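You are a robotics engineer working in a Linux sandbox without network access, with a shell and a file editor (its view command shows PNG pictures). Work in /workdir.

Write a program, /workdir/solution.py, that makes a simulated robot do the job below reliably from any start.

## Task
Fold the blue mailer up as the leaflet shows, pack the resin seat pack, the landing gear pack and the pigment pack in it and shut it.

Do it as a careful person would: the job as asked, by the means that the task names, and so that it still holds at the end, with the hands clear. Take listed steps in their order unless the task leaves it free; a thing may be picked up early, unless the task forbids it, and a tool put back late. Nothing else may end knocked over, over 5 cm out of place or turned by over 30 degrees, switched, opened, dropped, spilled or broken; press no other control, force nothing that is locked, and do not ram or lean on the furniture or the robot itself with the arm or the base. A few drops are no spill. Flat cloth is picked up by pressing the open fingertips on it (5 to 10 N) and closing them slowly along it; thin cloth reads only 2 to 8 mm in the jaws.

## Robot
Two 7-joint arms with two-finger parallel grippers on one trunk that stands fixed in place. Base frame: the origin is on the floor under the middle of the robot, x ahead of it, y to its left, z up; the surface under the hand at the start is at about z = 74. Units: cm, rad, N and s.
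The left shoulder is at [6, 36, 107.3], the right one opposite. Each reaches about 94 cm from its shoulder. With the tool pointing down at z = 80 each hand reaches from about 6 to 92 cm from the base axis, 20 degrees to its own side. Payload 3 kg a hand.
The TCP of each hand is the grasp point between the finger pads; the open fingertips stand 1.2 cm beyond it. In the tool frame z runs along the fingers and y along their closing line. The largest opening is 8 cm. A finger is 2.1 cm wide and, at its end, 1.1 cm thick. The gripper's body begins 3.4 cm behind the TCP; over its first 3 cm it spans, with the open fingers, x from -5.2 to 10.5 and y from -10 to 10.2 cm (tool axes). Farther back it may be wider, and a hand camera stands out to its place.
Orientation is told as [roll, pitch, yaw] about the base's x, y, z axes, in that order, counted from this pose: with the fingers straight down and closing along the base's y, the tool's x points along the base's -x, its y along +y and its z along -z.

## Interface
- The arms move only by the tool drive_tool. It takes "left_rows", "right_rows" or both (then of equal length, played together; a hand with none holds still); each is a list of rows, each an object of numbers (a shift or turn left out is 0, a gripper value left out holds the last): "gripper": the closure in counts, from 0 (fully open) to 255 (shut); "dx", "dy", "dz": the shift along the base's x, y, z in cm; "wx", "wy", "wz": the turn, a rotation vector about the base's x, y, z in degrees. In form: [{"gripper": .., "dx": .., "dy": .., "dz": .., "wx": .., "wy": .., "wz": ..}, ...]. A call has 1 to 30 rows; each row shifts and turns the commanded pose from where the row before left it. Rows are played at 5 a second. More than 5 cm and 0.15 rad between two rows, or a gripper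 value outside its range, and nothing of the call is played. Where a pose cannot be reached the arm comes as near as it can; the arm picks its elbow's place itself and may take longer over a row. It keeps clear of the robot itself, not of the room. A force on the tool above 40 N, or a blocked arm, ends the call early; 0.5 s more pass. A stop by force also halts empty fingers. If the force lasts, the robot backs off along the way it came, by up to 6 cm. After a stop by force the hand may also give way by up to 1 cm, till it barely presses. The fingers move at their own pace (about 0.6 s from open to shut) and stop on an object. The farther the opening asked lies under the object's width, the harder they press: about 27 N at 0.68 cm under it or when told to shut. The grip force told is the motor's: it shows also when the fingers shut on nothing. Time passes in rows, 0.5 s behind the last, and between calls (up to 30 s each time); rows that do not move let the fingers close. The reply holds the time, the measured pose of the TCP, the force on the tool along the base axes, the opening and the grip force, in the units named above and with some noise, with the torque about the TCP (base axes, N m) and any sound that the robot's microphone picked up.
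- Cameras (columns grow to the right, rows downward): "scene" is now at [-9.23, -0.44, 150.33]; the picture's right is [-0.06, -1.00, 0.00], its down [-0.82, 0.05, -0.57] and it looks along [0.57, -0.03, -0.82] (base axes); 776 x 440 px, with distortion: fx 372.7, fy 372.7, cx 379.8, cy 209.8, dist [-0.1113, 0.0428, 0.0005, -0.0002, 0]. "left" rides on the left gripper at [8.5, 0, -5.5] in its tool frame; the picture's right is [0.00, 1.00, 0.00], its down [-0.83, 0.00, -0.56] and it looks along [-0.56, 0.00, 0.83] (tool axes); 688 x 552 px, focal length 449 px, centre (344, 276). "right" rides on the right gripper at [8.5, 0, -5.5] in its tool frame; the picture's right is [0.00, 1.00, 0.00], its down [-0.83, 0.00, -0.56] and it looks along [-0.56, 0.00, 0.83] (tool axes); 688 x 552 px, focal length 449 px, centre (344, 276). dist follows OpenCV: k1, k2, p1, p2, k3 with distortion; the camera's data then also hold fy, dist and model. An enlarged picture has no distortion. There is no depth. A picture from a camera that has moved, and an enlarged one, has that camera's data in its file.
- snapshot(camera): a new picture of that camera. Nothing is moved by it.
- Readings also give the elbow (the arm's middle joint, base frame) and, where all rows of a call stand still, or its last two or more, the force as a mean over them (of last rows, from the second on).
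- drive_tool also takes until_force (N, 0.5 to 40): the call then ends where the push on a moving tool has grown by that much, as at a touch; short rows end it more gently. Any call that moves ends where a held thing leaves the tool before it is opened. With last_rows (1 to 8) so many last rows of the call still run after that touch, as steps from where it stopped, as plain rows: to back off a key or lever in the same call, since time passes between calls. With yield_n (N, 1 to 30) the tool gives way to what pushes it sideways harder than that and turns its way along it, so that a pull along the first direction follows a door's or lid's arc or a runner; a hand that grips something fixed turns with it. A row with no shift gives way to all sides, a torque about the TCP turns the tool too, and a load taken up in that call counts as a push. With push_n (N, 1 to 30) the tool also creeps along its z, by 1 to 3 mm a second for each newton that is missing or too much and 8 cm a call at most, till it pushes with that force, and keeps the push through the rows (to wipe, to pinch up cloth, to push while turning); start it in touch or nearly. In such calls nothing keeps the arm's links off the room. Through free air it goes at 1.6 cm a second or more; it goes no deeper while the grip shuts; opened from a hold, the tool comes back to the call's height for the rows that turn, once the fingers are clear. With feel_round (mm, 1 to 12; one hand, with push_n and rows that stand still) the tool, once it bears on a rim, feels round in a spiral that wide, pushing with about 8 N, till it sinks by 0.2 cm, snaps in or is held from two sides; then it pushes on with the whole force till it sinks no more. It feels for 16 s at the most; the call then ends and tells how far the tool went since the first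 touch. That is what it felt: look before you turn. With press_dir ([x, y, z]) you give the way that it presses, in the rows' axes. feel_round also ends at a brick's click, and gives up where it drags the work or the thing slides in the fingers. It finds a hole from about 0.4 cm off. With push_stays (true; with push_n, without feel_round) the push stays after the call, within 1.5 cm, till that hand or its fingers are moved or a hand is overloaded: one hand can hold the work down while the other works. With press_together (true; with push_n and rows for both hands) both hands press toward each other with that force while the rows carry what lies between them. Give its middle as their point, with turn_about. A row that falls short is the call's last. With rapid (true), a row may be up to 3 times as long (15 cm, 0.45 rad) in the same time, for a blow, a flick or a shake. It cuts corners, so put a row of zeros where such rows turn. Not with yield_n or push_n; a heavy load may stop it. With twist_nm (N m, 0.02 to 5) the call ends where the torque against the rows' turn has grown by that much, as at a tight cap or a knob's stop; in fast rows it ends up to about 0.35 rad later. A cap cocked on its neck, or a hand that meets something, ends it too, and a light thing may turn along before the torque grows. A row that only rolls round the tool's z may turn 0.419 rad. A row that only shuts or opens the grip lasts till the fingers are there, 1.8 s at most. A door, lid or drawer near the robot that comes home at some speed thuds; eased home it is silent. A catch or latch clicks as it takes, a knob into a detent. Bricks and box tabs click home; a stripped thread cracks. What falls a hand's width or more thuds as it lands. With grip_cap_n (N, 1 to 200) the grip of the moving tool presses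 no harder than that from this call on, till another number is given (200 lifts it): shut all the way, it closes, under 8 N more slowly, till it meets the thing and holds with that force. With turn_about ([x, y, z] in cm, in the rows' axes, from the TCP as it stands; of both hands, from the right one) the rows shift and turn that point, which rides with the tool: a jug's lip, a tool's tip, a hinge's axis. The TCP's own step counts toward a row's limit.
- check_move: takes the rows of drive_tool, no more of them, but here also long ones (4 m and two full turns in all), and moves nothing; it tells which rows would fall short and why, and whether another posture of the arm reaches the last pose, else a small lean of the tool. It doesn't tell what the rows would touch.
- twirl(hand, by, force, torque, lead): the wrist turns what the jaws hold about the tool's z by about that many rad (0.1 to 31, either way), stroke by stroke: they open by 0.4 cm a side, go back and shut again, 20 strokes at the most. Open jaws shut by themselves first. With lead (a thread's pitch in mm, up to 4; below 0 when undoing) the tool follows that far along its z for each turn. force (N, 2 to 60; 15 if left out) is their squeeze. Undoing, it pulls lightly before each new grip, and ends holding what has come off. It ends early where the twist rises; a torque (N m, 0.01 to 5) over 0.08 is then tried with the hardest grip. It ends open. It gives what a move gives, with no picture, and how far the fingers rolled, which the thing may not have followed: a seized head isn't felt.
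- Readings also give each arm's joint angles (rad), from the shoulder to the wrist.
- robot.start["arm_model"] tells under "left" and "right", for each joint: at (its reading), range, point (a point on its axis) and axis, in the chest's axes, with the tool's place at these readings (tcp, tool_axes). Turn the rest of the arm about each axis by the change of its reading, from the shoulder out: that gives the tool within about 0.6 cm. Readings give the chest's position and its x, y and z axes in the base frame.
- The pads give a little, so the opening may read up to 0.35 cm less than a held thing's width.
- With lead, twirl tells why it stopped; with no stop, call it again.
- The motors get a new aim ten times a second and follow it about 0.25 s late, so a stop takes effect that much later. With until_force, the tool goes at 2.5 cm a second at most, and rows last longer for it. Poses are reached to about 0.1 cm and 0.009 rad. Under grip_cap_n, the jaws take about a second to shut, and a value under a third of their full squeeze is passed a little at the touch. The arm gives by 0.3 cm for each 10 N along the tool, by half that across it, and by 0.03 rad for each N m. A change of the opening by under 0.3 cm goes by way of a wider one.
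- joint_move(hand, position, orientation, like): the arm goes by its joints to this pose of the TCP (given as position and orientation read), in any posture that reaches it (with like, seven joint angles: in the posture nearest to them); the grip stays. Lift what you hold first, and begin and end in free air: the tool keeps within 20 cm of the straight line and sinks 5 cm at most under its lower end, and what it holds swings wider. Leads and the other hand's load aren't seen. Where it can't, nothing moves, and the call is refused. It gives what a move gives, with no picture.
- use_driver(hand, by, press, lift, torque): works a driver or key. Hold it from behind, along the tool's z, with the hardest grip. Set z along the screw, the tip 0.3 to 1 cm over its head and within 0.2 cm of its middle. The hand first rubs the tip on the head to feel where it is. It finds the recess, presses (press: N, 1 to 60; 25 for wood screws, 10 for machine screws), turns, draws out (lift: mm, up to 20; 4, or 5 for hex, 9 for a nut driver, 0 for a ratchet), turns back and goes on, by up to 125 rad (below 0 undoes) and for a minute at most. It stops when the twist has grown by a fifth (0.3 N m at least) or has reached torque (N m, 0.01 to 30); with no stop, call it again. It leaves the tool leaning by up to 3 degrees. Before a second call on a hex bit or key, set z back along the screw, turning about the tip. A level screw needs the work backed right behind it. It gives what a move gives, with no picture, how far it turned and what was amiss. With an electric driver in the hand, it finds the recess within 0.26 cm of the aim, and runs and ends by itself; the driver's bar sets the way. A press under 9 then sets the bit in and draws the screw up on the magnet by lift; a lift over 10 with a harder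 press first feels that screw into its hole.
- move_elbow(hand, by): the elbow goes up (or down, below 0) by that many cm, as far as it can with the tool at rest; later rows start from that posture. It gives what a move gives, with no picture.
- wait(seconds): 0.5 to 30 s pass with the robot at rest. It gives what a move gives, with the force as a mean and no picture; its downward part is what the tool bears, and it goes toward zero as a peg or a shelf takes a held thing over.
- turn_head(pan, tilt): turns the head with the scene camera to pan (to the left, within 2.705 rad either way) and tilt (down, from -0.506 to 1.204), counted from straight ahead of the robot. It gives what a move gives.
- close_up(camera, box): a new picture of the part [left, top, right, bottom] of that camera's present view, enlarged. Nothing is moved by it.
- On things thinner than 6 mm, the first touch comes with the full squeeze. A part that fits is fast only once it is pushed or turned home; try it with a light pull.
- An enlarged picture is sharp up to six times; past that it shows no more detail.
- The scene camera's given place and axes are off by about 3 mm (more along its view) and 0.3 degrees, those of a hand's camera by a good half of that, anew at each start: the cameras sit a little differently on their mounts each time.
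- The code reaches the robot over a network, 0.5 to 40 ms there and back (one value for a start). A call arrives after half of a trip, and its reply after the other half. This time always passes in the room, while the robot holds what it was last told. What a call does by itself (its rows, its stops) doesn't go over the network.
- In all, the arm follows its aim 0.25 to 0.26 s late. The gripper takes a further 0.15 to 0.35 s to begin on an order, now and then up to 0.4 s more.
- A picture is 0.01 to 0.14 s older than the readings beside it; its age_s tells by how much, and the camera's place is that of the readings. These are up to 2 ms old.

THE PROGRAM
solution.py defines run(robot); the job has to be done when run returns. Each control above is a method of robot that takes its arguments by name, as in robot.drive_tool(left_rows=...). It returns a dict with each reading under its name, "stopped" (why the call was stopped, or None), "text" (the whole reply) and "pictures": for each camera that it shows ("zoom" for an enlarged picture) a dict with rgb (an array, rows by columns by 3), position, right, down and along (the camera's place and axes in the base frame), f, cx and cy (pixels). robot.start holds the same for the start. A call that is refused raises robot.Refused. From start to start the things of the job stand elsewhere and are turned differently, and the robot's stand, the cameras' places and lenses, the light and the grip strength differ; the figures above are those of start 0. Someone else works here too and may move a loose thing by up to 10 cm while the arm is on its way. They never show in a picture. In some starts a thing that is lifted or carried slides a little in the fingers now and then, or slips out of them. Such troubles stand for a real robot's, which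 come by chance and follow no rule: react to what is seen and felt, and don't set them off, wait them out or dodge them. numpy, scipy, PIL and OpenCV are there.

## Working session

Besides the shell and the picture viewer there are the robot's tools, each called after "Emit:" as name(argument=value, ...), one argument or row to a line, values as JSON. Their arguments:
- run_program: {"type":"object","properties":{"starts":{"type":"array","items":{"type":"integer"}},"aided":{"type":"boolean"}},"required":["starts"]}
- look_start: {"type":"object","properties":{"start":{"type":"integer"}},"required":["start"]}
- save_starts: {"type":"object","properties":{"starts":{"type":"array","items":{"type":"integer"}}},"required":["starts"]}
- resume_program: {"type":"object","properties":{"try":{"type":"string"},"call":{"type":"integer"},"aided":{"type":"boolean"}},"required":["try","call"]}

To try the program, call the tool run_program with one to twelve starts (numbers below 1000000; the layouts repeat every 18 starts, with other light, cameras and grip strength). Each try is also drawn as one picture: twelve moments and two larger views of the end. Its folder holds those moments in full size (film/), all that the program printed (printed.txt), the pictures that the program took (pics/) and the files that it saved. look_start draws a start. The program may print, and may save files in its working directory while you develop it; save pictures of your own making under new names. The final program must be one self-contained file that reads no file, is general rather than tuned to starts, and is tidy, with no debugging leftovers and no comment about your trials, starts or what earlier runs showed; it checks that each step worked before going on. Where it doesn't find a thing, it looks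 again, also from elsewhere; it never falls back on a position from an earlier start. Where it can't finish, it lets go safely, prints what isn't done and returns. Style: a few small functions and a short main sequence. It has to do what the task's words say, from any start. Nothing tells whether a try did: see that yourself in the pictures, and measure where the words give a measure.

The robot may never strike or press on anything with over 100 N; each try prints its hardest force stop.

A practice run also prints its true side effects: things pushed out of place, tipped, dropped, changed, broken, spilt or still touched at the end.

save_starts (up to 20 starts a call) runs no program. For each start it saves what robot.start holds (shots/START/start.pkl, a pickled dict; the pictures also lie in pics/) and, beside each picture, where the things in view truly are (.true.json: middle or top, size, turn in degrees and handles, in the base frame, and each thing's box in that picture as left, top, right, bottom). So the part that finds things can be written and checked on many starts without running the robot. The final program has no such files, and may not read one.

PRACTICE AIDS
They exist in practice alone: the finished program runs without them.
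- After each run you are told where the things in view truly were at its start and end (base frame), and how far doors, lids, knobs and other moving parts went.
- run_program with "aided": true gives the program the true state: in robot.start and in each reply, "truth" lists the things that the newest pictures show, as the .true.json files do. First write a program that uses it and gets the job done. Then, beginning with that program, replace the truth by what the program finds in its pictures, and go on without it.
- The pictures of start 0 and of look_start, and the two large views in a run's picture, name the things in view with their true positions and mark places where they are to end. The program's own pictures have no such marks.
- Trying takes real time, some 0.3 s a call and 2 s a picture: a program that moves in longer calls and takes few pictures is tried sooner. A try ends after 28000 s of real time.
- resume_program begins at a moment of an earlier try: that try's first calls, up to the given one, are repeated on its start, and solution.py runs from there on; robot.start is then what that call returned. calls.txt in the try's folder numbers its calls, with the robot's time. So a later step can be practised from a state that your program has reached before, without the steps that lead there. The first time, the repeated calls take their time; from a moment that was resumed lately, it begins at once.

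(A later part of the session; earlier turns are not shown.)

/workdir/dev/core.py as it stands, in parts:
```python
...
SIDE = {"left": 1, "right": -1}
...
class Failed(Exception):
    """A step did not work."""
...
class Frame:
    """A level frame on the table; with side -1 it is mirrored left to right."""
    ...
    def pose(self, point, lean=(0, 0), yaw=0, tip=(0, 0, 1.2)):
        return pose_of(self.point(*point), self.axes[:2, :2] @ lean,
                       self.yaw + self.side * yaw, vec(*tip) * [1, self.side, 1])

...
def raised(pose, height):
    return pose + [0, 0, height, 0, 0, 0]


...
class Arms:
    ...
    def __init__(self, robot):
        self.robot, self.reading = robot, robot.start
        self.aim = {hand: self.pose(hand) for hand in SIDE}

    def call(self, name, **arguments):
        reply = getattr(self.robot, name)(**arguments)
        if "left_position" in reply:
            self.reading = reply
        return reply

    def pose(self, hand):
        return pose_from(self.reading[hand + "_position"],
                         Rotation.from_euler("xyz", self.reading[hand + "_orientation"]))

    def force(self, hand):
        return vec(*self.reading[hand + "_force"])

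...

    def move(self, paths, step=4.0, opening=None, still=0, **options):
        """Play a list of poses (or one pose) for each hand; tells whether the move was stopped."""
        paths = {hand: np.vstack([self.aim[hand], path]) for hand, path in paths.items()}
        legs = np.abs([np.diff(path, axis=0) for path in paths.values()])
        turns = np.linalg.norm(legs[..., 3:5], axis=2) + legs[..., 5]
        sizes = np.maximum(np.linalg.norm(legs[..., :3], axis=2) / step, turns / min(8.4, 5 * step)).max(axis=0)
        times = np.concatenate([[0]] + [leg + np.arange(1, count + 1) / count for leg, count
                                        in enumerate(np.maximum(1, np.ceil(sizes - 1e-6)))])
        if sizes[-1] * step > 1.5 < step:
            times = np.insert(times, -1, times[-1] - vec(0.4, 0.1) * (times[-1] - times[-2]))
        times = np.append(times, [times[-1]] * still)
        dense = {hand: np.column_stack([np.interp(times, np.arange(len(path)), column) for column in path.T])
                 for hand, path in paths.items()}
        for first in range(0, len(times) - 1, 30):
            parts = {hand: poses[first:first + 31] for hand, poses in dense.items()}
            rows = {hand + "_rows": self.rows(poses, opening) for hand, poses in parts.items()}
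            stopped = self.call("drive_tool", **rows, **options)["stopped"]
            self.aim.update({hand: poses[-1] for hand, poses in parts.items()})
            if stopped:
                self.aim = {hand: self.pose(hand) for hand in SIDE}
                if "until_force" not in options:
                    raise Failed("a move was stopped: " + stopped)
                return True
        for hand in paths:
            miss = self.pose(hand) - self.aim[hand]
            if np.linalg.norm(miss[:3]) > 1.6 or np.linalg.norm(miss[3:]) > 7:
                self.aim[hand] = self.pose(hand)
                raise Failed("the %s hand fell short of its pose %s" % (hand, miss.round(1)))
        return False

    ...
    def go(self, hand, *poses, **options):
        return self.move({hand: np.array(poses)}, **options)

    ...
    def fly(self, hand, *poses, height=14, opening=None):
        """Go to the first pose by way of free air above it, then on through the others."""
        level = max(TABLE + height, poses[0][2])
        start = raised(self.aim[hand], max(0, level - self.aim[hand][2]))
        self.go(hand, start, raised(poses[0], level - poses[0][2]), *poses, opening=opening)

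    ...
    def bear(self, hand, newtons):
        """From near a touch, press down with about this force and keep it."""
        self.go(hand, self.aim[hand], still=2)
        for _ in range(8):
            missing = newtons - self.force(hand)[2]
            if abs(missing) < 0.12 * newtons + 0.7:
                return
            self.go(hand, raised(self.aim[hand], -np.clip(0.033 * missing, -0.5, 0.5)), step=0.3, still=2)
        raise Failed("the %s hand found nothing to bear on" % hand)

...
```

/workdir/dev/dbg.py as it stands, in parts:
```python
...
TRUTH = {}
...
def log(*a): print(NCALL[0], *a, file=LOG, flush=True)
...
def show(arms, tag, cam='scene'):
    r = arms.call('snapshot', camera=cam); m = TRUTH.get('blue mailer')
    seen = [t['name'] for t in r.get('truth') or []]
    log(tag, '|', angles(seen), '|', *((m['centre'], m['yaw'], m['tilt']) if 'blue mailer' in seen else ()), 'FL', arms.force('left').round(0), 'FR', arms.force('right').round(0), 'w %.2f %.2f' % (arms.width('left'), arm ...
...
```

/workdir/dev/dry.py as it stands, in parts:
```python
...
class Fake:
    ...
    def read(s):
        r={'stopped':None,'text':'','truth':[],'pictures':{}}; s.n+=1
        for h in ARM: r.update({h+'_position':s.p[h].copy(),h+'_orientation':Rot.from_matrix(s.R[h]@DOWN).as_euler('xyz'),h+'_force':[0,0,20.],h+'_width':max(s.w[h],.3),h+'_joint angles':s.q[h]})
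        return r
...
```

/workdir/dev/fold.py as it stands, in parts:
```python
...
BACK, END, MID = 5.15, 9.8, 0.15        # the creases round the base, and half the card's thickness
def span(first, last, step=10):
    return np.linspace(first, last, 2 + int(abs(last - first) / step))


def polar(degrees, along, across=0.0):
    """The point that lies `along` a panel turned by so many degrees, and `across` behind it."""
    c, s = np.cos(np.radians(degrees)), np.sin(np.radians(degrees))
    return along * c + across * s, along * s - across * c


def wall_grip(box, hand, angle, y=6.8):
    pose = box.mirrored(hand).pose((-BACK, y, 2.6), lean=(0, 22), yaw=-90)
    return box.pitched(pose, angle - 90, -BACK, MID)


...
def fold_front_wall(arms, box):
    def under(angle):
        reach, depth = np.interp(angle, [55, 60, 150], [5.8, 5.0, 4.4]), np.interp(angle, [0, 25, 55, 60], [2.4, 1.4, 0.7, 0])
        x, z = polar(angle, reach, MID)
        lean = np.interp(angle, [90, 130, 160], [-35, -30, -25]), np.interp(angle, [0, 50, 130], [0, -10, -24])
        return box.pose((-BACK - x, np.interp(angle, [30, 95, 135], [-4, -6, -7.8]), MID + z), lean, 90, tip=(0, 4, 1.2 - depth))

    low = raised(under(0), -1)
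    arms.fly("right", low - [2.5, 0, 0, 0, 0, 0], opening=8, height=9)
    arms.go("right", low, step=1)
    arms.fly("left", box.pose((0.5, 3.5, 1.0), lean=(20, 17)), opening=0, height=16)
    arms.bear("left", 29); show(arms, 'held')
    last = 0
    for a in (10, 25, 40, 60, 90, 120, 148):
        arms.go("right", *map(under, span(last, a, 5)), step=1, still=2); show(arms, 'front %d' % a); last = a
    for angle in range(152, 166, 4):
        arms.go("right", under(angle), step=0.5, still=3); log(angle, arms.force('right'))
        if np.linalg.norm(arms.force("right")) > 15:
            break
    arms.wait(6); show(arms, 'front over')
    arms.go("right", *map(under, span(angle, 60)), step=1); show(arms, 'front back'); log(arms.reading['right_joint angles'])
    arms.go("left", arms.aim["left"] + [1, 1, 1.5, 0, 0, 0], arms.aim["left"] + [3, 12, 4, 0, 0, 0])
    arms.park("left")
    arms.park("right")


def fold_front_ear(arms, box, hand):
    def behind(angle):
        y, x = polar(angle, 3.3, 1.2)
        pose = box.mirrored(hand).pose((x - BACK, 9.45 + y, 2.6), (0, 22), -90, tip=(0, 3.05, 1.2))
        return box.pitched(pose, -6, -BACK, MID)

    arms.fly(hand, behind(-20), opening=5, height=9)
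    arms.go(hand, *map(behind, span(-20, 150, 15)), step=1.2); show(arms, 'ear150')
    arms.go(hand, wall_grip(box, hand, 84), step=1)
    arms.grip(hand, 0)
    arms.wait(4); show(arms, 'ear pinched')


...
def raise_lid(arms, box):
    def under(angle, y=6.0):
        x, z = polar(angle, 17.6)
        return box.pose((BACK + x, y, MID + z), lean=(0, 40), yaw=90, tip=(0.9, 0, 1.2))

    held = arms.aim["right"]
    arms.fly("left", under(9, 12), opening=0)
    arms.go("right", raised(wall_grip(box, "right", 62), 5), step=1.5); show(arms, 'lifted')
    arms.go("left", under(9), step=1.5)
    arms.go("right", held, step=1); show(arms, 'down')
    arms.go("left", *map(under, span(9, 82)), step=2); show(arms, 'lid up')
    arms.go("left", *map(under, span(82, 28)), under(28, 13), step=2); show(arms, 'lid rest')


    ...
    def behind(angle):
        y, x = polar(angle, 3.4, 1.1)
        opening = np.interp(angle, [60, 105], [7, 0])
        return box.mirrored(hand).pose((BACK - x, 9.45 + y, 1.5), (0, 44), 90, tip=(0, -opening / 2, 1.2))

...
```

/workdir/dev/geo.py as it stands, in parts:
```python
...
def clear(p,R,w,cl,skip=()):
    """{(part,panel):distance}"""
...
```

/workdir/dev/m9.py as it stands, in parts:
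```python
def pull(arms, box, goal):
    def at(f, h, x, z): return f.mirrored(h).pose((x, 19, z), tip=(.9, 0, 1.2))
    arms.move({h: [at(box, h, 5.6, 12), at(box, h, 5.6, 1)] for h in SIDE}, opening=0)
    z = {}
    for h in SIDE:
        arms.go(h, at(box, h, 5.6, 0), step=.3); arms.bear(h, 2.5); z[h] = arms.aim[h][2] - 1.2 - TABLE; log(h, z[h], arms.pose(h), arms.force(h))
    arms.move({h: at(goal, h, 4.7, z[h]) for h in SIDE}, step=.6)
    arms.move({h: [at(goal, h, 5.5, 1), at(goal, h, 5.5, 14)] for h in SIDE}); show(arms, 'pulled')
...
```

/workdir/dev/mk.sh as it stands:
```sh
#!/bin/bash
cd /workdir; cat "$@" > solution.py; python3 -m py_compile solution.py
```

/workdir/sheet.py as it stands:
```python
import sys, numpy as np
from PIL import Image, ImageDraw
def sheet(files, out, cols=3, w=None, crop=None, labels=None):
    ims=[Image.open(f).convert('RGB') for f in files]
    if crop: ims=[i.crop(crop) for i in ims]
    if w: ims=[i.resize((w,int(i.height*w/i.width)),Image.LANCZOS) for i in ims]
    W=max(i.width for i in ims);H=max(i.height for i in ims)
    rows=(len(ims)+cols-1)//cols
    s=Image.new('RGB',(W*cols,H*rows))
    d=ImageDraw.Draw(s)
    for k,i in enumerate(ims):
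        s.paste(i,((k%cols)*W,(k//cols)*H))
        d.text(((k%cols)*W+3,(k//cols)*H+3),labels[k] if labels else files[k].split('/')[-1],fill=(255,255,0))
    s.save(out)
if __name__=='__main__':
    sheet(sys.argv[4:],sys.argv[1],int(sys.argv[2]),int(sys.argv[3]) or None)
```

```bash
cd /workdir; sed -i 's/raised(wall_grip(box, "right", 62), 5)/raised(wall_grip(box, "right", 62), 10)/' dev/fold.py; dev/mk.sh dev/core.py dev/dbg.py dev/fold.py dev/m9.py; python3 dev/dry.py | tail -30; cat dev/s.py
```

```text
main:388/fold_front_wall:273 rtable -2.5 body;
main:388/fold_front_wall:274 rtable -2.5 body;
main:388/fold_front_wall:279 rtable -1.5 body;
main:388/fold_front_wall:279 rtable -0.2 body;
main:388/fold_front_wall:279 hh 1.2 body/fm; arm 2.8 larm;
main:388/fold_front_wall:279 hh 0.9 body/fm; arm 2.9 larm;
main:388/fold_front_wall:279 hh 1.2 body/fm;
main:388/fold_front_wall:285 hh 0.8 body/fm; arm 2.9 larm;
calls 92 time 163
# contact sheet of the last run's pictures: s.py camera crop(l,t,r,b) cols width [first last]
import sys,glob; sys.path.insert(0,'/workdir')
from sheet import sheet
d=sorted(glob.glob('/workdir/runs/*'))[-1]
a=sys.argv[1:]; f=sorted(glob.glob(d+'/pics/*_%s.png'%a[0]))
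f=[x for x in f if '/000_' not in x]
if len(a)>4: f=eval('f[%s]'%a[4])
sheet(f,'/workdir/pics/s.png',int(a[2]),int(a[3]),eval(a[1]))
```

Emit:
run_program(
  starts=[13],
  aided=true,
)

```text
start 13: the program ran to its end; ended at 95 s after 59 calls; force stops 1, the hardest at 46 N; side effects: mailer front is still touched; mailer right front ear is still touched; mailer left front ear is still touched; picture: runs/047_start13/film.png
truly, at the start (base frame, cm): blue mailer middle [53.3, 16.5, 74.1], turned -83.0 degrees; resin seat pack middle [51.8, -32.4, 75.2], turned 169.0 degrees; blue mailer inside top [53.7, 16.5, 74.3], turned -83.0 degrees; landing gear pack middle [52.7, -25.3, 75.2], turned 172.0 degrees; pigment pack middle [53.7, -18.2, 75.2], turned 175.0 degrees; spares tray middle [52.7, -25.3, 74.4], turned 172.0 degrees; blue mailer left outer wall middle [51.7, 29.1, 74.1], turned to -0.0 degrees (shut 90.0, open 0.0); blue mailer front wall middle [45.4, 15.4, 74.1], turned to 0.0 degrees (shut 90.0, open 0.0); blue mailer left front ear middle [44.0, 27.1, 74.1], turned to -0.0 degrees (shut 90.0, open 0.0); blue mailer left wall top middle [51.3, 32.3, 74.1], turned to -0.0 degrees (shut 90.0, open 0.0); blue mailer left back ear middle [59.7, 29.1, 74.1], turned to 0.0 degrees (shut 90.0, open 0.0); blue mailer back wall middle [61.3, 17.5, 74.1], turned to -0.0 degrees (shut 90.0, open 0.0); blue mailer left inner wall middle [50.9, 35.5, 74.1], turned to -0.0 degrees (shut 90.0, open 0.0); blue mailer right inner wall middle [55.8, -2.5, 74.1], turned to -0.0 degrees (shut 90.0, open 0.0); blue mailer right front ear middle [47.0, 3.8, 74.1], turned to -0.0 degrees (shut 90.0, open 0.0); blue mailer right outer wall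 middle [55.0, 3.8, 74.1], turned to -0.0 degrees (shut 90.0, open 0.0)
truly, at the end (base frame, cm): blue mailer middle [48.4, 26.9, 74.2], turned -90.0 degrees; resin seat pack middle [51.8, -32.4, 75.2], turned 169.0 degrees; blue mailer inside top [48.8, 26.9, 74.3], turned -90.0 degrees; landing gear pack middle [52.7, -25.3, 75.2], turned 172.0 degrees; pigment pack middle [53.7, -18.2, 75.2], turned 175.0 degrees; blue mailer left front ear middle [42.4, 38.6, 76.8], turned to -14.5 degrees (shut 90.0, open 0.0); blue mailer right front ear middle [42.1, 15.4, 76.8], turned to -20.1 degrees (shut 90.0, open 0.0); blue mailer front wall middle [42.9, 27.0, 77.0], turned to 82.8 degrees (shut 90.0, open 0.0); blue mailer right outer wall middle [48.4, 14.2, 74.2], turned to 0.7 degrees (shut 90.0, open 0.0); blue mailer left outer wall middle [48.5, 39.7, 74.2], turned to 0.8 degrees (shut 90.0, open 0.0); blue mailer right wall top middle [48.4, 10.9, 74.2], turned to -0.0 degrees (shut 90.0, open 0.0); blue mailer left wall top middle [48.5, 42.9, 74.3], turned to -0.0 degrees (shut 90.0, open 0.0); blue mailer left inner wall middle [48.5, 46.1, 74.3], turned to 0.0 degrees (shut 90.0, open 0.0); blue mailer right inner wall middle [48.4, 7.8, 74.3], turned to 0.0 degrees (shut 90.0, open 0.0); blue mailer right back ear middle [56.3, 15.2, 74.2], turned to 1.3 degrees (shut 90.0, open 0.0); blue mailer back wall middle [56.5, 26.9, 74.2], turned to -0.1 degrees (shut 90.0, open 0.0)
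truly, parts that move: blue mailer left outer wall turns from 90 (shut) to 0 (open) degrees: -0 at the start, -0 to 0.8 on the way, 0.8 at the end; blue mailer front wall turns from 90 (shut) to 0 (open) degrees: 0 at the start, 0 to 152.6 on the way, 82.8 at the end; blue mailer left front ear turns from 90 (shut) to 0 (open) degrees: -0 at the start, -50.3 to -0 on the way, -14.5 at the end; blue mailer left wall top turns from 90 (shut) to 0 (open) degrees: -0 at the start, -0 to -0 on the way, -0 at the end; blue mailer left back ear turns from 90 (shut) to 0 (open) degrees: 0 at the start, 0 to 0 on the way, 0 at the end; blue mailer back wall turns from 90 (shut) to 0 (open) degrees: -0 at the start, -0.1 to 0.7 on the way, -0.1 at the end; blue mailer left inner wall turns from 90 (shut) to 0 (open) degrees: -0 at the start, -0 to -0 on the way, 0 at the end; blue mailer right inner wall turns from 90 (shut) to 0 (open) degrees: -0 at the start, -0 to -0 on the way, 0 at the end
```

```bash
cd /workdir; d=$(ls -d runs/*|tail -1); echo $d; cat $d/log.txt | tail -42
```

```text
runs/047_start13
6 left -0.1121999999999872 [57.53 36.16 75.2   0.01 -0.11  6.88] [ 0.3 -0.3  2.7]
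10 right -0.1418999999999926 [62.06 -1.67 75.19 -0.15 -0.19  6.88] [-0.2  1.1  1.7]
13 pulled |  | [45.2, 16.8, 74.2] -90.0 0 FL [ 0.  0. -0.] FR [ 1.  0. -1.] w 0.01 0.00
22 held |  | [45.2, 16.8, 74.1] -90.0 0 FL [-4.  4. 29.] FR [-2. -0. -2.] w 0.01 7.98
24 front 10 | F=8 | [45.2, 16.8, 74.1] -90.0 0 FL [-4.  3. 29.] FR [-2.  2. -2.] w 0.01 7.98
26 front 25 | F=22 | [45.3, 16.7, 74.1] -90.0 0 FL [-3.  1. 29.] FR [-3. -1. -4.] w 0.01 7.98
28 front 40 | F=37 | [45.3, 16.7, 74.1] -90.0 0 FL [-2.  0. 28.] FR [-2.  1. -3.] w 0.01 7.98
30 front 60 | F=54 | [45.4, 16.6, 74.1] -89.0 0 FL [-1. -2. 28.] FR [-2.  2. -2.] w 0.01 7.98
32 front 90 | F=82 | [45.5, 16.6, 74.1] -89.0 0 FL [ 1. -2. 28.] FR [-4.  2.  1.] w 0.01 7.98
34 front 120 | F=113 | [45.5, 16.6, 74.1] -89.0 0 FL [ 1. -1. 27.] FR [-2.  2.  3.] w 0.01 7.98
36 front 148 | F=139 Lfe=-8 Rfe=-8 | [45.5, 16.6, 74.1] -89.0 0 FL [ 0. -1. 27.] FR [-3.  1. 10.] w 0.01 7.94
37 152 [-3.5  1.7 12.5]
38 156 [-2.4 -1.6 13.1]
39 160 [-6.2  1.2 17. ]
41 front over | F=153 Lfe=-50 Rfe=-50 | [45.5, 16.6, 74.1] -89.0 0 FL [ 1. -1. 28.] FR [-2.  1. 10.] w 0.01 7.95
43 front back | F=90 Lfe=-24 Rfe=-24 | [45.5, 16.6, 74.1] -89.0 0 FL [ 1. -2. 27.] FR [-0. -1.  1.] w 0.01 7.96
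43 [0.927, 0.489, 0.003, 2.159, -1.74, 0.353, 1.009]
50 [0.065, -0.25, -0.422, 2.463, -0.126, 0.911, -0.269] [0.232, -0.227, 0.129, 2.461, 0.042, 0.906, 0.333]
58 carried | F=84 Lfe=-24 Rfe=-20 | [48.3, 26.8, 74.2] -90.0 0 FL [-0.  1.  1.] FR [-3.  2. 13.] w 0.01 0.25
59 FAILED a move was stopped: stopped in row 19 (left hand): the force on the tool passed its limit at 46 N (the readings are from after the stop); the commanded pose is now the measured one
59 ["left joints allow a turn about the tool's z of: [1.92, -5.061]", 'stops so far: 1, the hardest at 46 N', 'stopped in row 19 (left hand): the force on the tool passed its limit at 46 N (the readings are from after the stop); the commanded pose is now the measured one'] [1.712, -0.398, -1.981, 2.902, 0.677, 0.08, -2.585] [0.873, 0.759, 0.148, 1.937, 0.274, 0.065, -0.901] [ 37.94  39.54  78.78  -7.47  22.5  -92.19] [ 42.84  20.62  77.62  -6.83 -22.16  91.21] [ 1.1  0.  -1.4] [ 0.4 -2.3  6.5]
```

```bash
cd /workdir; python3 - <<'E'
s=open('dev/fold.py').read()
s=s.replace('arms.fly(hand, behind(-20), opening=5, height=9)','arms.fly(hand, behind(-45), opening=5, height=9)').replace('span(-20, 150, 15)','span(-45, 150, 15)')
s=s.replace('if np.linalg.norm(arms.force("right")) > 15:','if np.linalg.norm(arms.force("right")) > 12:')
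s=s.replace('''    last = 0
    for a in (10, 25, 40, 60, 90, 120, 148):
        arms.go("right", *map(under, span(last, a, 5)), step=1, still=2); show(arms, 'front %d' % a); last = a
''','''    arms.go("right", *map(under, span(0, 148, 5)), step=1)
''')
open('dev/fold.py','w').write(s)
E
dev/mk.sh dev/core.py dev/dbg.py dev/fold.py dev/m9.py; python3 dev/dry.py | grep -v front_wall | tail -30
```

```text
main:393/fold_front_ear:295 lj 0.1 j4;
calls 87 time 156
```

Emit:
run_program(
  starts=[13],
  aided=true,
)

```text
start 13: the program ran to its end; ended at 5 s after 3 calls; force stops 1, the hardest at 40 N; side effects: none; picture: runs/048_start13/film.png
truly, at the start (base frame, cm): blue mailer middle [53.3, 16.5, 74.1], turned -83.0 degrees; resin seat pack middle [51.8, -32.4, 75.2], turned 169.0 degrees; blue mailer inside top [53.7, 16.5, 74.3], turned -83.0 degrees; landing gear pack middle [52.7, -25.3, 75.2], turned 172.0 degrees; pigment pack middle [53.7, -18.2, 75.2], turned 175.0 degrees; spares tray middle [52.7, -25.3, 74.4], turned 172.0 degrees; blue mailer left outer wall middle [51.7, 29.1, 74.1], turned to -0.0 degrees (shut 90.0, open 0.0); blue mailer front wall middle [45.4, 15.4, 74.1], turned to 0.0 degrees (shut 90.0, open 0.0); blue mailer left front ear middle [44.0, 27.1, 74.1], turned to -0.0 degrees (shut 90.0, open 0.0); blue mailer left wall top middle [51.3, 32.3, 74.1], turned to -0.0 degrees (shut 90.0, open 0.0); blue mailer left back ear middle [59.7, 29.1, 74.1], turned to 0.0 degrees (shut 90.0, open 0.0); blue mailer back wall middle [61.3, 17.5, 74.1], turned to -0.0 degrees (shut 90.0, open 0.0); blue mailer left inner wall middle [50.9, 35.5, 74.1], turned to -0.0 degrees (shut 90.0, open 0.0); blue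 mailer right inner wall middle [55.8, -2.5, 74.1], turned to -0.0 degrees (shut 90.0, open 0.0); blue mailer right front ear middle [47.0, 3.8, 74.1], turned to -0.0 degrees (shut 90.0, open 0.0); blue mailer right outer wall middle [55.0, 3.8, 74.1], turned to -0.0 degrees (shut 90.0, open 0.0)
truly, at the end (base frame, cm): blue mailer middle [53.3, 16.5, 74.1], turned -83.0 degrees; resin seat pack middle [51.8, -32.4, 75.2], turned 169.0 degrees; blue mailer inside top [53.7, 16.5, 74.3], turned -83.0 degrees; landing gear pack middle [52.7, -25.3, 75.2], turned 172.0 degrees; pigment pack middle [53.7, -18.2, 75.2], turned 175.0 degrees; blue mailer right inner wall middle [55.8, -2.5, 74.1], turned to -0.0 degrees (shut 90.0, open 0.0); blue mailer left inner wall middle [50.9, 35.5, 74.1], turned to -0.0 degrees (shut 90.0, open 0.0); blue mailer right wall top middle [55.4, 0.6, 74.1], turned to -0.0 degrees (shut 90.0, open 0.0); blue mailer left wall top middle [51.3, 32.3, 74.1], turned to -0.0 degrees (shut 90.0, open 0.0); blue mailer left back ear middle [59.7, 29.1, 74.1], turned to 0.0 degrees (shut 90.0, open 0.0); blue mailer right back ear middle [62.7, 5.9, 74.1], turned to 0.0 degrees (shut 90.0, open 0.0); blue mailer left outer wall middle [51.7, 29.1, 74.1], turned to -0.0 degrees (shut 90.0, open 0.0); blue mailer right outer wall middle [55.0, 3.8, 74.1], turned to -0.0 degrees (shut 90.0, open 0.0); blue mailer left lid wing middle [67.8, 29.3, 74.1], turned to 0.0 degrees (shut 90.0, open 0.0); blue mailer right lid wing middle [70.6, 7.8, 74.1], turned to 0.0 degrees (shut 90.0, open 0.0); blue mailer right front ear middle [47.0, 3.8, 74.1], turned to -0.0 degrees (shut 90.0, open 0.0)
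truly, parts that move: blue mailer left outer wall turns from 90 (shut) to 0 (open) degrees: -0 at the start, -0 to -0 on the way, -0 at the end; blue mailer front wall turns from 90 (shut) to 0 (open) degrees: 0 at the start, 0 to 0 on the way, 0 at the end; blue mailer left front ear turns from 90 (shut) to 0 (open) degrees: -0 at the start, -0 to -0 on the way, -0 at the end; blue mailer left wall top turns from 90 (shut) to 0 (open) degrees: -0 at the start, -0 to -0 on the way, -0 at the end; blue mailer left back ear turns from 90 (shut) to 0 (open) degrees: 0 at the start, 0 to 0 on the way, 0 at the end; blue mailer back wall turns from 90 (shut) to 0 (open) degrees: -0 at the start, -0 to -0 on the way, -0 at the end; blue mailer left inner wall turns from 90 (shut) to 0 (open) degrees: -0 at the start, -0 to -0 on the way, -0 at the end; blue mailer right inner wall turns from 90 (shut) to 0 (open) degrees: -0 at the start, -0 to -0 on the way, -0 at the end
```

```bash
cd /workdir; d=$(ls -d runs/*|tail -1); echo $d; cat $d/log.txt | tail -42
```

```text
runs/048_start13
3 FAILED a move was stopped: stopped in row 4 (left hand): the force on the tool passed its limit at 40 N (the readings are from after the stop); the commanded pose is now the measured one
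3 ["left joints allow a turn about the tool's z of: [4.538, -2.618]", 'stops so far: 1, the hardest at 40 N', 'stopped in row 4 (left hand): the force on the tool passed its limit at 40 N (the readings are from after the stop); the commanded pose is now the measured one'] [0.019, 0.539, -0.017, 2.302, 0.04, 0.297, 0.087] [0.41, 0.798, 0.147, 1.745, -0.183, 0.614, 0.541] [57.37 36.18 75.22 -0.14  0.21  6.99] [61.98 -1.69 76.1  -0.01  0.11  7.1 ] [-1.4  0.8 -0.3] [-0.5 -0.1 -0.1]
```

```bash
cd /workdir; python3 - <<'E'
s=open('dev/core.py').read()
s=s.replace('''still=0, **options):
        """Play a list''','''still=0, touch=False, **options):
        """Play a list''')
s=s.replace('''                self.aim = {hand: self.pose(hand) for hand in SIDE}
                if "until_force" not in options:
                    raise Failed("a move was stopped: " + stopped)
                return True
''','''                resting = {hand: self.aim[hand] for hand in SIDE if hand not in paths}
                self.aim = {hand: self.pose(hand) for hand in SIDE}
                if not touch:
                    raise Failed("a move was stopped: " + stopped)
                if resting:
                    self.move(resting, step=0.3)
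                return True
''')
s=s.replace('''        for _ in range(8):
            missing = newtons - self.force(hand)[2]
            if abs(missing) < 0.12 * newtons + 0.7:
                return
            self.go(hand, raised(self.aim[hand], -np.clip(0.033 * missing, -0.5, 0.5)), step=0.3, still=2)
''','''        for _ in range(10):
            force = self.force(hand)[2]
            if abs(newtons - force) < 0.12 * newtons + 0.7:
                return
            drop, step = (np.clip(0.033 * (newtons - force), -0.5, 0.5), 0.25) if force > 1.5 else (0.25, 0.09)
            self.go(hand, raised(self.aim[hand], -drop), step=step, still=2, touch=True)
''')
open('dev/core.py','w').write(s)
s=open('dev/m9.py').read()
s=s.replace("arms.go(h, at(box, h, 5.6, 0), step=.3); arms.bear(h, 2.5)","arms.go(h, at(box, h, 5.6, 0.4), step=.3); arms.bear(h, 3)")
open('dev/m9.py','w').write(s)
E
dev/mk.sh dev/core.py dev/dbg.py dev/fold.py dev/m9.py; python3 dev/dry.py | grep -v front_wall | tail -30
```

```text
main:397/fold_front_ear:299 lj 0.1 j4;
calls 87 time 156
```

Emit:
run_program(
  starts=[13],
  aided=true,
)

```text
start 13: the program ran to its end; ended at 182 s after 107 calls; force stops 0; side effects: mailer front is still touched; mailer right front ear is still touched; picture: runs/049_start13/film.png
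truly, at the start (base frame, cm): blue mailer middle [53.3, 16.5, 74.1], turned -83.0 degrees; resin seat pack middle [51.8, -32.4, 75.2], turned 169.0 degrees; blue mailer inside top [53.7, 16.5, 74.3], turned -83.0 degrees; landing gear pack middle [52.7, -25.3, 75.2], turned 172.0 degrees; pigment pack middle [53.7, -18.2, 75.2], turned 175.0 degrees; spares tray middle [52.7, -25.3, 74.4], turned 172.0 degrees; blue mailer left outer wall middle [51.7, 29.1, 74.1], turned to -0.0 degrees (shut 90.0, open 0.0); blue mailer front wall middle [45.4, 15.4, 74.1], turned to 0.0 degrees (shut 90.0, open 0.0); blue mailer left front ear middle [44.0, 27.1, 74.1], turned to -0.0 degrees (shut 90.0, open 0.0); blue mailer left wall top middle [51.3, 32.3, 74.1], turned to -0.0 degrees (shut 90.0, open 0.0); blue mailer left back ear middle [59.7, 29.1, 74.1], turned to 0.0 degrees (shut 90.0, open 0.0); blue mailer back wall middle [61.3, 17.5, 74.1], turned to -0.0 degrees (shut 90.0, open 0.0); blue mailer left inner wall middle [50.9, 35.5, 74.1], turned to -0.0 degrees (shut 90.0, open 0.0); blue mailer right inner wall middle [55.8, -2.5, 74.1], turned to -0.0 degrees (shut 90.0, open 0.0); blue mailer right front ear middle [47.0, 3.8, 74.1], turned to -0.0 degrees (shut 90.0, open 0.0); blue mailer right outer wall middle [55.0, 3.8, 74.1], turned to -0.0 degrees (shut 90.0, open 0.0)
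truly, at the end (base frame, cm): blue mailer middle [47.7, 27.3, 74.2], turned -88.0 degrees; resin seat pack middle [51.8, -32.4, 75.2], turned 169.0 degrees; blue mailer inside top [48.1, 27.3, 74.3], turned -88.0 degrees; landing gear pack middle [52.7, -25.3, 75.2], turned 172.0 degrees; pigment pack middle [53.7, -18.2, 75.2], turned 175.0 degrees; blue mailer right front ear middle [42.9, 19.9, 76.9], turned to 172.0 degrees (shut 90.0, open 0.0); blue mailer front wall middle [42.3, 27.1, 77.0], turned to 84.5 degrees (shut 90.0, open 0.0); blue mailer right outer wall middle [48.2, 14.6, 74.2], turned to 0.1 degrees (shut 90.0, open 0.0); blue mailer right wall top middle [48.3, 11.4, 74.2], turned to -0.0 degrees (shut 90.0, open 0.0); blue mailer right inner wall middle [48.4, 8.2, 74.2], turned to 0.0 degrees (shut 90.0, open 0.0); blue mailer right back ear middle [56.0, 15.9, 74.2], turned to 0.0 degrees (shut 90.0, open 0.0); blue mailer back wall middle [55.8, 27.6, 74.2], turned to -0.1 degrees (shut 90.0, open 0.0); blue mailer left back ear middle [55.2, 39.3, 74.2], turned to 0.7 degrees (shut 90.0, open 0.0); blue mailer left lid wing middle [63.3, 38.7, 74.2], turned to 0.7 degrees (shut 90.0, open 0.0); blue mailer left front ear middle [44.2, 36.2, 77.1], turned to 103.4 degrees (shut 90.0, open 0.0); blue mailer lid middle [63.7, 27.9, 74.2], turned to 0.3 degrees (shut 90.0, open 0.0)
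truly, parts that move: blue mailer left outer wall turns from 90 (shut) to 0 (open) degrees: -0 at the start, -0 to 0.4 on the way, 0.3 at the end; blue mailer front wall turns from 90 (shut) to 0 (open) degrees: 0 at the start, 0 to 145.6 on the way, 84.5 at the end; blue mailer left front ear turns from 90 (shut) to 0 (open) degrees: -0 at the start, -25.6 to 172 on the way, 103.4 at the end; blue mailer left wall top turns from 90 (shut) to 0 (open) degrees: -0 at the start, -0 to -0 on the way, -0 at the end; blue mailer left back ear turns from 90 (shut) to 0 (open) degrees: 0 at the start, 0 to 0.8 on the way, 0.7 at the end; blue mailer back wall turns from 90 (shut) to 0 (open) degrees: -0 at the start, -0.1 to 0.2 on the way, -0.1 at the end; blue mailer left inner wall turns from 90 (shut) to 0 (open) degrees: -0 at the start, -0 to -0 on the way, -0 at the end; blue mailer right inner wall turns from 90 (shut) to 0 (open) degrees: -0 at the start, -0 to -0 on the way, 0 at the end
```

```bash
cd /workdir; d=$(ls -d runs/*|tail -1); echo $d; cat $d/log.txt | tail -42
```

```text
runs/049_start13
6 left -0.09999999999999432 [57.5  36.11 75.2  -0.03  0.23  6.82] [-0.9 -0.1  2. ]
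14 right -0.17509999999998627 [62.01 -1.63 75.2  -0.1  -0.13  6.82] [-0.7  0.   2.3]
17 pulled |  | [45.1, 16.7, 74.2] -90.0 0 FL [-0.  1.  0.] FR [-0. -0. -0.] w 0.01 0.00
26 held |  | [45.2, 16.6, 74.1] -90.0 0 FL [-7.  2. 27.] FR [-0.  0.  0.] w 0.01 8.00
29 152 [-4.4  0.6 10. ]
30 156 [-3.2 -0.2 13.4]
32 front over | F=146 Lfe=-26 Rfe=-26 | [45.6, 16.5, 74.1] -88.0 0 FL [ 0. -2. 24.] FR [-3.  0. 11.] w 0.01 7.94
34 front back | F=86 Lfe=-11 Rfe=-11 | [45.6, 16.5, 74.1] -88.0 0 FL [ 0. -3. 25.] FR [0. 0. 1.] w 0.01 7.99
34 [0.909, 0.485, 0.023, 2.164, -1.723, 0.365, 0.99]
41 [0.07, -0.253, -0.426, 2.464, -0.131, 0.909, -0.264] [0.211, -0.234, 0.152, 2.468, 0.044, 0.902, 0.328]
51 carried | F=84 Lfe=-11 Rfe=-11 | [48.3, 27.0, 74.2] -90.0 0 FL [1. 0. 0.] FR [-4. -3. 17.] w 0.01 0.25
54 ear150 | F=84 Lfe=150 Rfe=-11 | [48.4, 27.0, 74.2] -90.0 0 FL [-0.  0.  0.] FR [-1.  0. 14.] w 5.06 0.25 L j4 0.25
58 ear pinched | F=84 Lfe=172 Rfe=-11 | [48.2, 27.1, 74.2] -90.0 0 FL [-0.  1.  7.] FR [-0.  1. 14.] w 0.71 0.25
69 ear150 | F=85 Lfe=172 Rfe=146 | [48.0, 27.0, 74.2] -91.0 0 FL [-0. -0. 14.] FR [ 0.  0. -0.] w 0.68 5.01
73 ear pinched | F=85 Lfe=172 Rfe=172 | [48.0, 27.0, 74.2] -91.0 0 FL [-1.  1. 15.] FR [ 2. -1.  1.] w 0.68 0.64
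80 ears | F=85 Lfe=104 Rfe=172 | [47.9, 27.3, 74.2] -89.0 0 FL [ 1. -1. -0.] FR [-1. -3. 13.] w 5.05 0.65 L j4 0.18
83 lifted | F=55 Lfe=104 Rfe=172 | [47.7, 27.2, 83.2] -89.0 9 FL [-0. -1.  0.] FR [ 0. -1. -2.] w 0.00 0.65
86 down | F=85 Lfe=104 Rfe=172 | [47.7, 27.3, 74.2] -88.0 0 FL [-0.  1. -0.] FR [-1.  1. 11.] w 0.00 0.65
88 lid up | F=85 Lfe=104 Rfe=172 | [47.7, 27.3, 74.2] -88.0 0 FL [0. 0. 0.] FR [-1.  1. 11.] w 0.00 0.65
90 lid rest | F=85 Lfe=104 Rfe=172 | [47.7, 27.3, 74.2] -88.0 0 FL [ 0. -0. -0.] FR [-2. -1. 10.] w 0.00 0.65
93 at flap | F=85 Lfe=104 Rfe=172 | [47.7, 27.3, 74.2] -88.0 0 FL [ 0.  1. -0.] FR [-0. -0. 11.] w 7.99 0.65
95 flap | F=85 Lfe=104 Rfe=172 | [47.7, 27.3, 74.2] -88.0 0 FL [ 0. -1. -0.] FR [-1. -1. 12.] w 0.00 0.65
107 FAILED the left hand found nothing to bear on
107 ["left joints allow a turn about the tool's z of: [4.363, -1.222]"] [0.497, 0.702, -0.855, 2.002, 1.318, 1.768, 0.735] [0.775, 0.757, 0.218, 1.97, 0.113, 0.047, -0.796] [58.08 33.46 88.79  8.47 62.56 99.15] [ 42.69  19.72  77.55  -6.08 -22.58  91.11] [ 0.  -1.1  0. ] [-0.2 -1.3 10.8]
```

```bash
cd /workdir; python3 dev/s.py scene "(100,60,460,300)" 3 480 9:; ls runs/049_start13/pics | tail -12
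```

```text
102_scene.json
102_scene.png
105_scene.json
105_scene.png
107_scene.json
107_scene.png
109_scene.json
109_scene.png
112_scene.json
112_scene.png
114_scene.json
114_scene.png
```

View /workdir/pics/s.png

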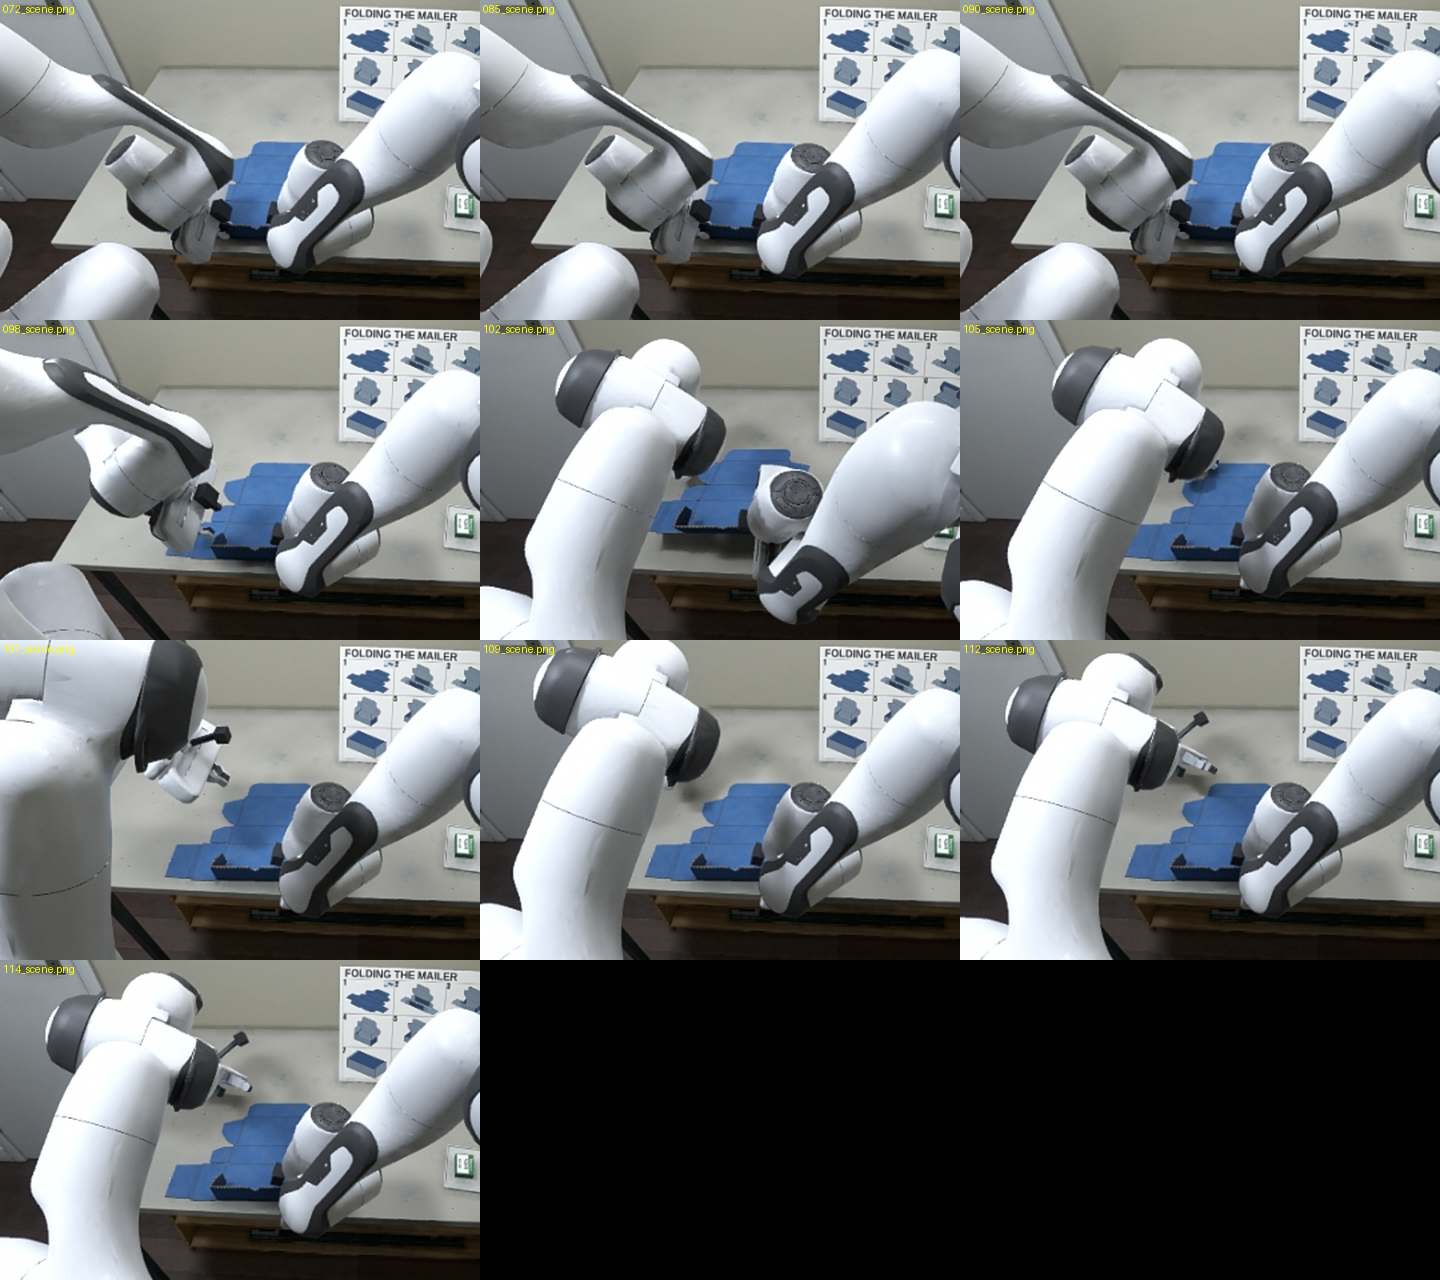

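```bash
cd /workdir; sed -n 78,90p runs/049_start13/calls.txt | cut -c1-260; python3 - <<'E'
from PIL import Image
ims=[Image.open('runs/049_start13/pics/%s_scene.png'%n).crop((230,130,390,260)).resize((720,585),Image.LANCZOS) for n in ('102','105')]
o=Image.new('RGB',(1440,585)); o.paste(ims[0],(0,0)); o.paste(ims[1],(720,0)); o.save('pics/s.png')
E
ls runs/049_start13/pics | grep -i true | head -3
```

```text
78 133.6 s drive_tool
79 135.3 s drive_tool
80 135.3 s snapshot
81 142.8 s drive_tool
82 144.9 s drive_tool
83 144.9 s snapshot
84 146.2 s drive_tool
85 149.0 s drive_tool
86 149.0 s snapshot
87 153.3 s drive_tool
88 153.4 s snapshot
89 157.7 s drive_tool
90 157.7 s snapshot
```

View /workdir/pics/s.png

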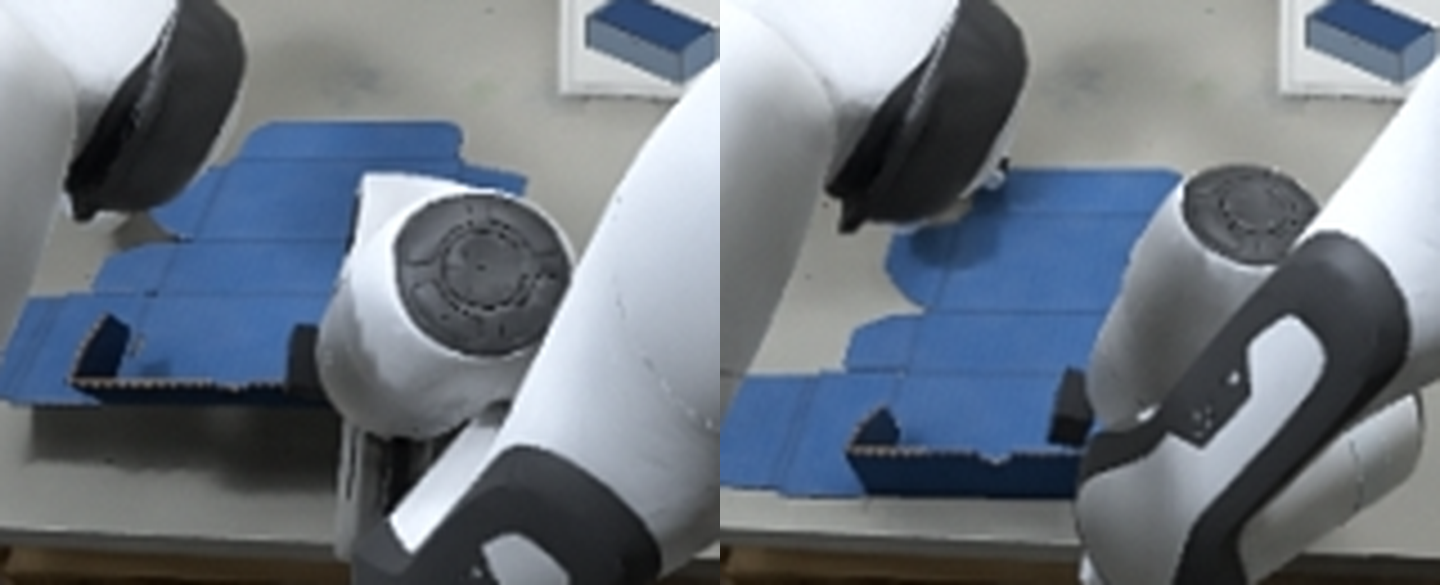

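```bash
cd /workdir; cat > dev/t.py <<'E'
def main(arms):
    box = Frame(48.3, 27, 0)
    def under(angle, y=6.0):
        x, z = polar(angle, 17.6)
        return box.pose((BACK + x, y, MID + z), lean=(0, 40), yaw=90, tip=(0.9, 0, 1.2))
    def tell(tag):
        TRUTH.clear(); arms.call('snapshot', camera='left'); arms.call('snapshot', camera='scene')
        log(tag, {k[12:]: t['centre'] for k, t in TRUTH.items() if k[12:] in ('lid', 'flap', 'lid flap', 'left lid wing', 'right lid wing', '')}, arms.pose('left'), arms.force('left'))
    tell('lifted'); log(list(TRUTH))
    arms.go('left', under(9, 9), step=1.5); tell('9')
    arms.go('left', under(9), step=1.5); tell('6')
    a, b = arms.aim['right'], wall_grip(box, 'right', 84)
    for f in (.25, .5, .75):
        arms.go('right', a + (b - a) * f, step=1); tell(f)
E
dev/mk.sh dev/core.py dev/dbg.py dev/fold.py dev/t.py
```

```text
(no output)
```

Emit:
resume_program(
  try="049_start13",
  call=83,
  aided=true,
)

```text
start 13: the program ran to its end; ended at 149 s after 17 calls; force stops 0; side effects: mailer front is still touched; mailer right front ear is still touched; picture: runs/050_start13/film.png
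truly, at the start (base frame, cm): blue mailer middle [53.3, 16.5, 74.1], turned -83.0 degrees; resin seat pack middle [51.8, -32.4, 75.2], turned 169.0 degrees; blue mailer inside top [53.7, 16.5, 74.3], turned -83.0 degrees; landing gear pack middle [52.7, -25.3, 75.2], turned 172.0 degrees; pigment pack middle [53.7, -18.2, 75.2], turned 175.0 degrees; spares tray middle [52.7, -25.3, 74.4], turned 172.0 degrees; blue mailer left outer wall middle [51.7, 29.1, 74.1], turned to -0.0 degrees (shut 90.0, open 0.0); blue mailer front wall middle [45.4, 15.4, 74.1], turned to 0.0 degrees (shut 90.0, open 0.0); blue mailer left front ear middle [44.0, 27.1, 74.1], turned to -0.0 degrees (shut 90.0, open 0.0); blue mailer left wall top middle [51.3, 32.3, 74.1], turned to -0.0 degrees (shut 90.0, open 0.0); blue mailer left back ear middle [59.7, 29.1, 74.1], turned to 0.0 degrees (shut 90.0, open 0.0); blue mailer back wall middle [61.3, 17.5, 74.1], turned to -0.0 degrees (shut 90.0, open 0.0); blue mailer left inner wall middle [50.9, 35.5, 74.1], turned to -0.0 degrees (shut 90.0, open 0.0); blue mailer right inner wall middle [55.8, -2.5, 74.1], turned to -0.0 degrees (shut 90.0, open 0.0); blue mailer right front ear middle [47.0, 3.8, 74.1], turned to -0.0 degrees (shut 90.0, open 0.0); blue mailer right outer wall middle [55.0, 3.8, 74.1], turned to -0.0 degrees (shut 90.0, open 0.0)
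truly, at the end (base frame, cm): blue mailer middle [47.8, 27.2, 76.2], turned -88.0 degrees; resin seat pack middle [51.8, -32.4, 75.2], turned 169.0 degrees; blue mailer inside top [48.2, 27.2, 76.3], turned -88.0 degrees; landing gear pack middle [52.7, -25.3, 75.2], turned 172.0 degrees; pigment pack middle [53.7, -18.2, 75.2], turned 175.0 degrees; blue mailer right front ear middle [42.7, 19.8, 79.4], turned to 172.0 degrees (shut 90.0, open 0.0); blue mailer tuck flap middle [71.2, 27.9, 74.4], turned to 0.0 degrees (shut 90.0, open 0.0); blue mailer front wall middle [42.2, 27.0, 79.4], turned to 74.9 degrees (shut 90.0, open 0.0); blue mailer right outer wall middle [48.2, 14.5, 76.2], turned to 0.1 degrees (shut 90.0, open 0.0); blue mailer left lid wing middle [63.4, 38.5, 74.8], turned to -1.1 degrees (shut 90.0, open 0.0); blue mailer lid middle [63.7, 27.7, 74.9], turned to 0.4 degrees (shut 90.0, open 0.0); blue mailer back wall middle [55.8, 27.4, 75.5], turned to 0.3 degrees (shut 90.0, open 0.0); blue mailer left back ear middle [55.3, 39.2, 75.4], turned to 0.2 degrees (shut 90.0, open 0.0); blue mailer left front ear middle [44.1, 36.1, 79.6], turned to 103.5 degrees (shut 90.0, open 0.0); blue mailer left outer wall middle [47.4, 39.9, 76.1], turned to 0.2 degrees (shut 90.0, open 0.0); blue mailer left wall top middle [47.3, 43.2, 76.1], turned to -0.0 degrees (shut 90.0, open 0.0)
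truly, parts that move: blue mailer left outer wall turns from 90 (shut) to 0 (open) degrees: -0 at the start, -0 to 0.3 on the way, 0.2 at the end; blue mailer front wall turns from 90 (shut) to 0 (open) degrees: 0 at the start, 0 to 145.3 on the way, 74.9 at the end; blue mailer left front ear turns from 90 (shut) to 0 (open) degrees: -0 at the start, -24.8 to 172 on the way, 103.5 at the end; blue mailer left wall top turns from 90 (shut) to 0 (open) degrees: -0 at the start, -0 to -0 on the way, -0 at the end; blue mailer left back ear turns from 90 (shut) to 0 (open) degrees: 0 at the start, 0 to 0.2 on the way, 0.2 at the end; blue mailer back wall turns from 90 (shut) to 0 (open) degrees: -0 at the start, -0.5 to 0.3 on the way, 0.3 at the end; blue mailer left inner wall turns from 90 (shut) to 0 (open) degrees: -0 at the start, -0 to -0 on the way, -0 at the end; blue mailer right inner wall turns from 90 (shut) to 0 (open) degrees: -0 at the start, -0 to -0 on the way, 0 at the end
```

```bash
cd /workdir; d=$(ls -d runs/*|tail -1); echo $d; cat $d/log.txt | tail -42; python3 dev/s.py left "(0,0,688,552)" 3 440
```

```text
runs/050_start13
2 lifted {'': [53.7, -18.2, 75.2], 'left lid wing': [63.4, 38.1, 80.6], 'lid': [63.6, 27.3, 80.8]} [70.82 40.39 77.25  0.12 40.11 89.97] [-0.2 -0.1  0.1]
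2 ['blue mailer', 'resin seat pack', 'blue mailer inside', 'landing gear pack', 'pigment pack', 'blue mailer front wall', 'blue mailer left lid wing', 'blue mailer right outer wall', 'blue mailer right wall top', 'blue mailer tuck flap', 'blue mailer right inner wall', 'blue mailer lid', 'blue mailer right back ear', 'blue mailer left back ear', 'blue mailer left front ear', 'blue mailer back wall']
5 9 {'': [53.7, -18.2, 75.2], 'left lid wing': [62.9, 38.1, 78.7], 'lid': [63.1, 27.3, 78.9]} [70.78 37.54 77.24  0.12 40.11 89.97] [ 0.1  0.5 -0.7]
8 6 {'': [53.7, -18.2, 75.2], 'left lid wing': [62.6, 38.0, 77.3], 'lid': [62.7, 27.2, 77.5]} [70.97 34.57 77.3   0.18 40.11 89.95] [ 0.9  0.2 -0.7]
11 0.25 {'': [53.7, -18.2, 75.2], 'left lid wing': [63.0, 38.3, 76.4], 'lid': [63.3, 27.5, 76.6], 'right lid wing': [63.5, 16.7, 76.7]} [70.96 34.61 77.33  0.12 40.11 89.97] [-0.4  0.2 -0.4]
14 0.5 {'': [53.7, -18.2, 75.2], 'left lid wing': [63.1, 38.6, 75.7], 'lid': [63.4, 27.8, 75.8]} [70.96 34.61 77.34  0.12 40.11 89.97] [-0.1  1.6 -0.6]
17 0.75 {'': [53.7, -18.2, 75.2], 'left lid wing': [63.4, 38.5, 74.8], 'lid': [63.7, 27.7, 74.9], 'right lid wing': [64.1, 16.9, 75.0]} [70.96 34.6  77.33  0.12 40.11 89.97] [0.3 0.8 1.1]
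```

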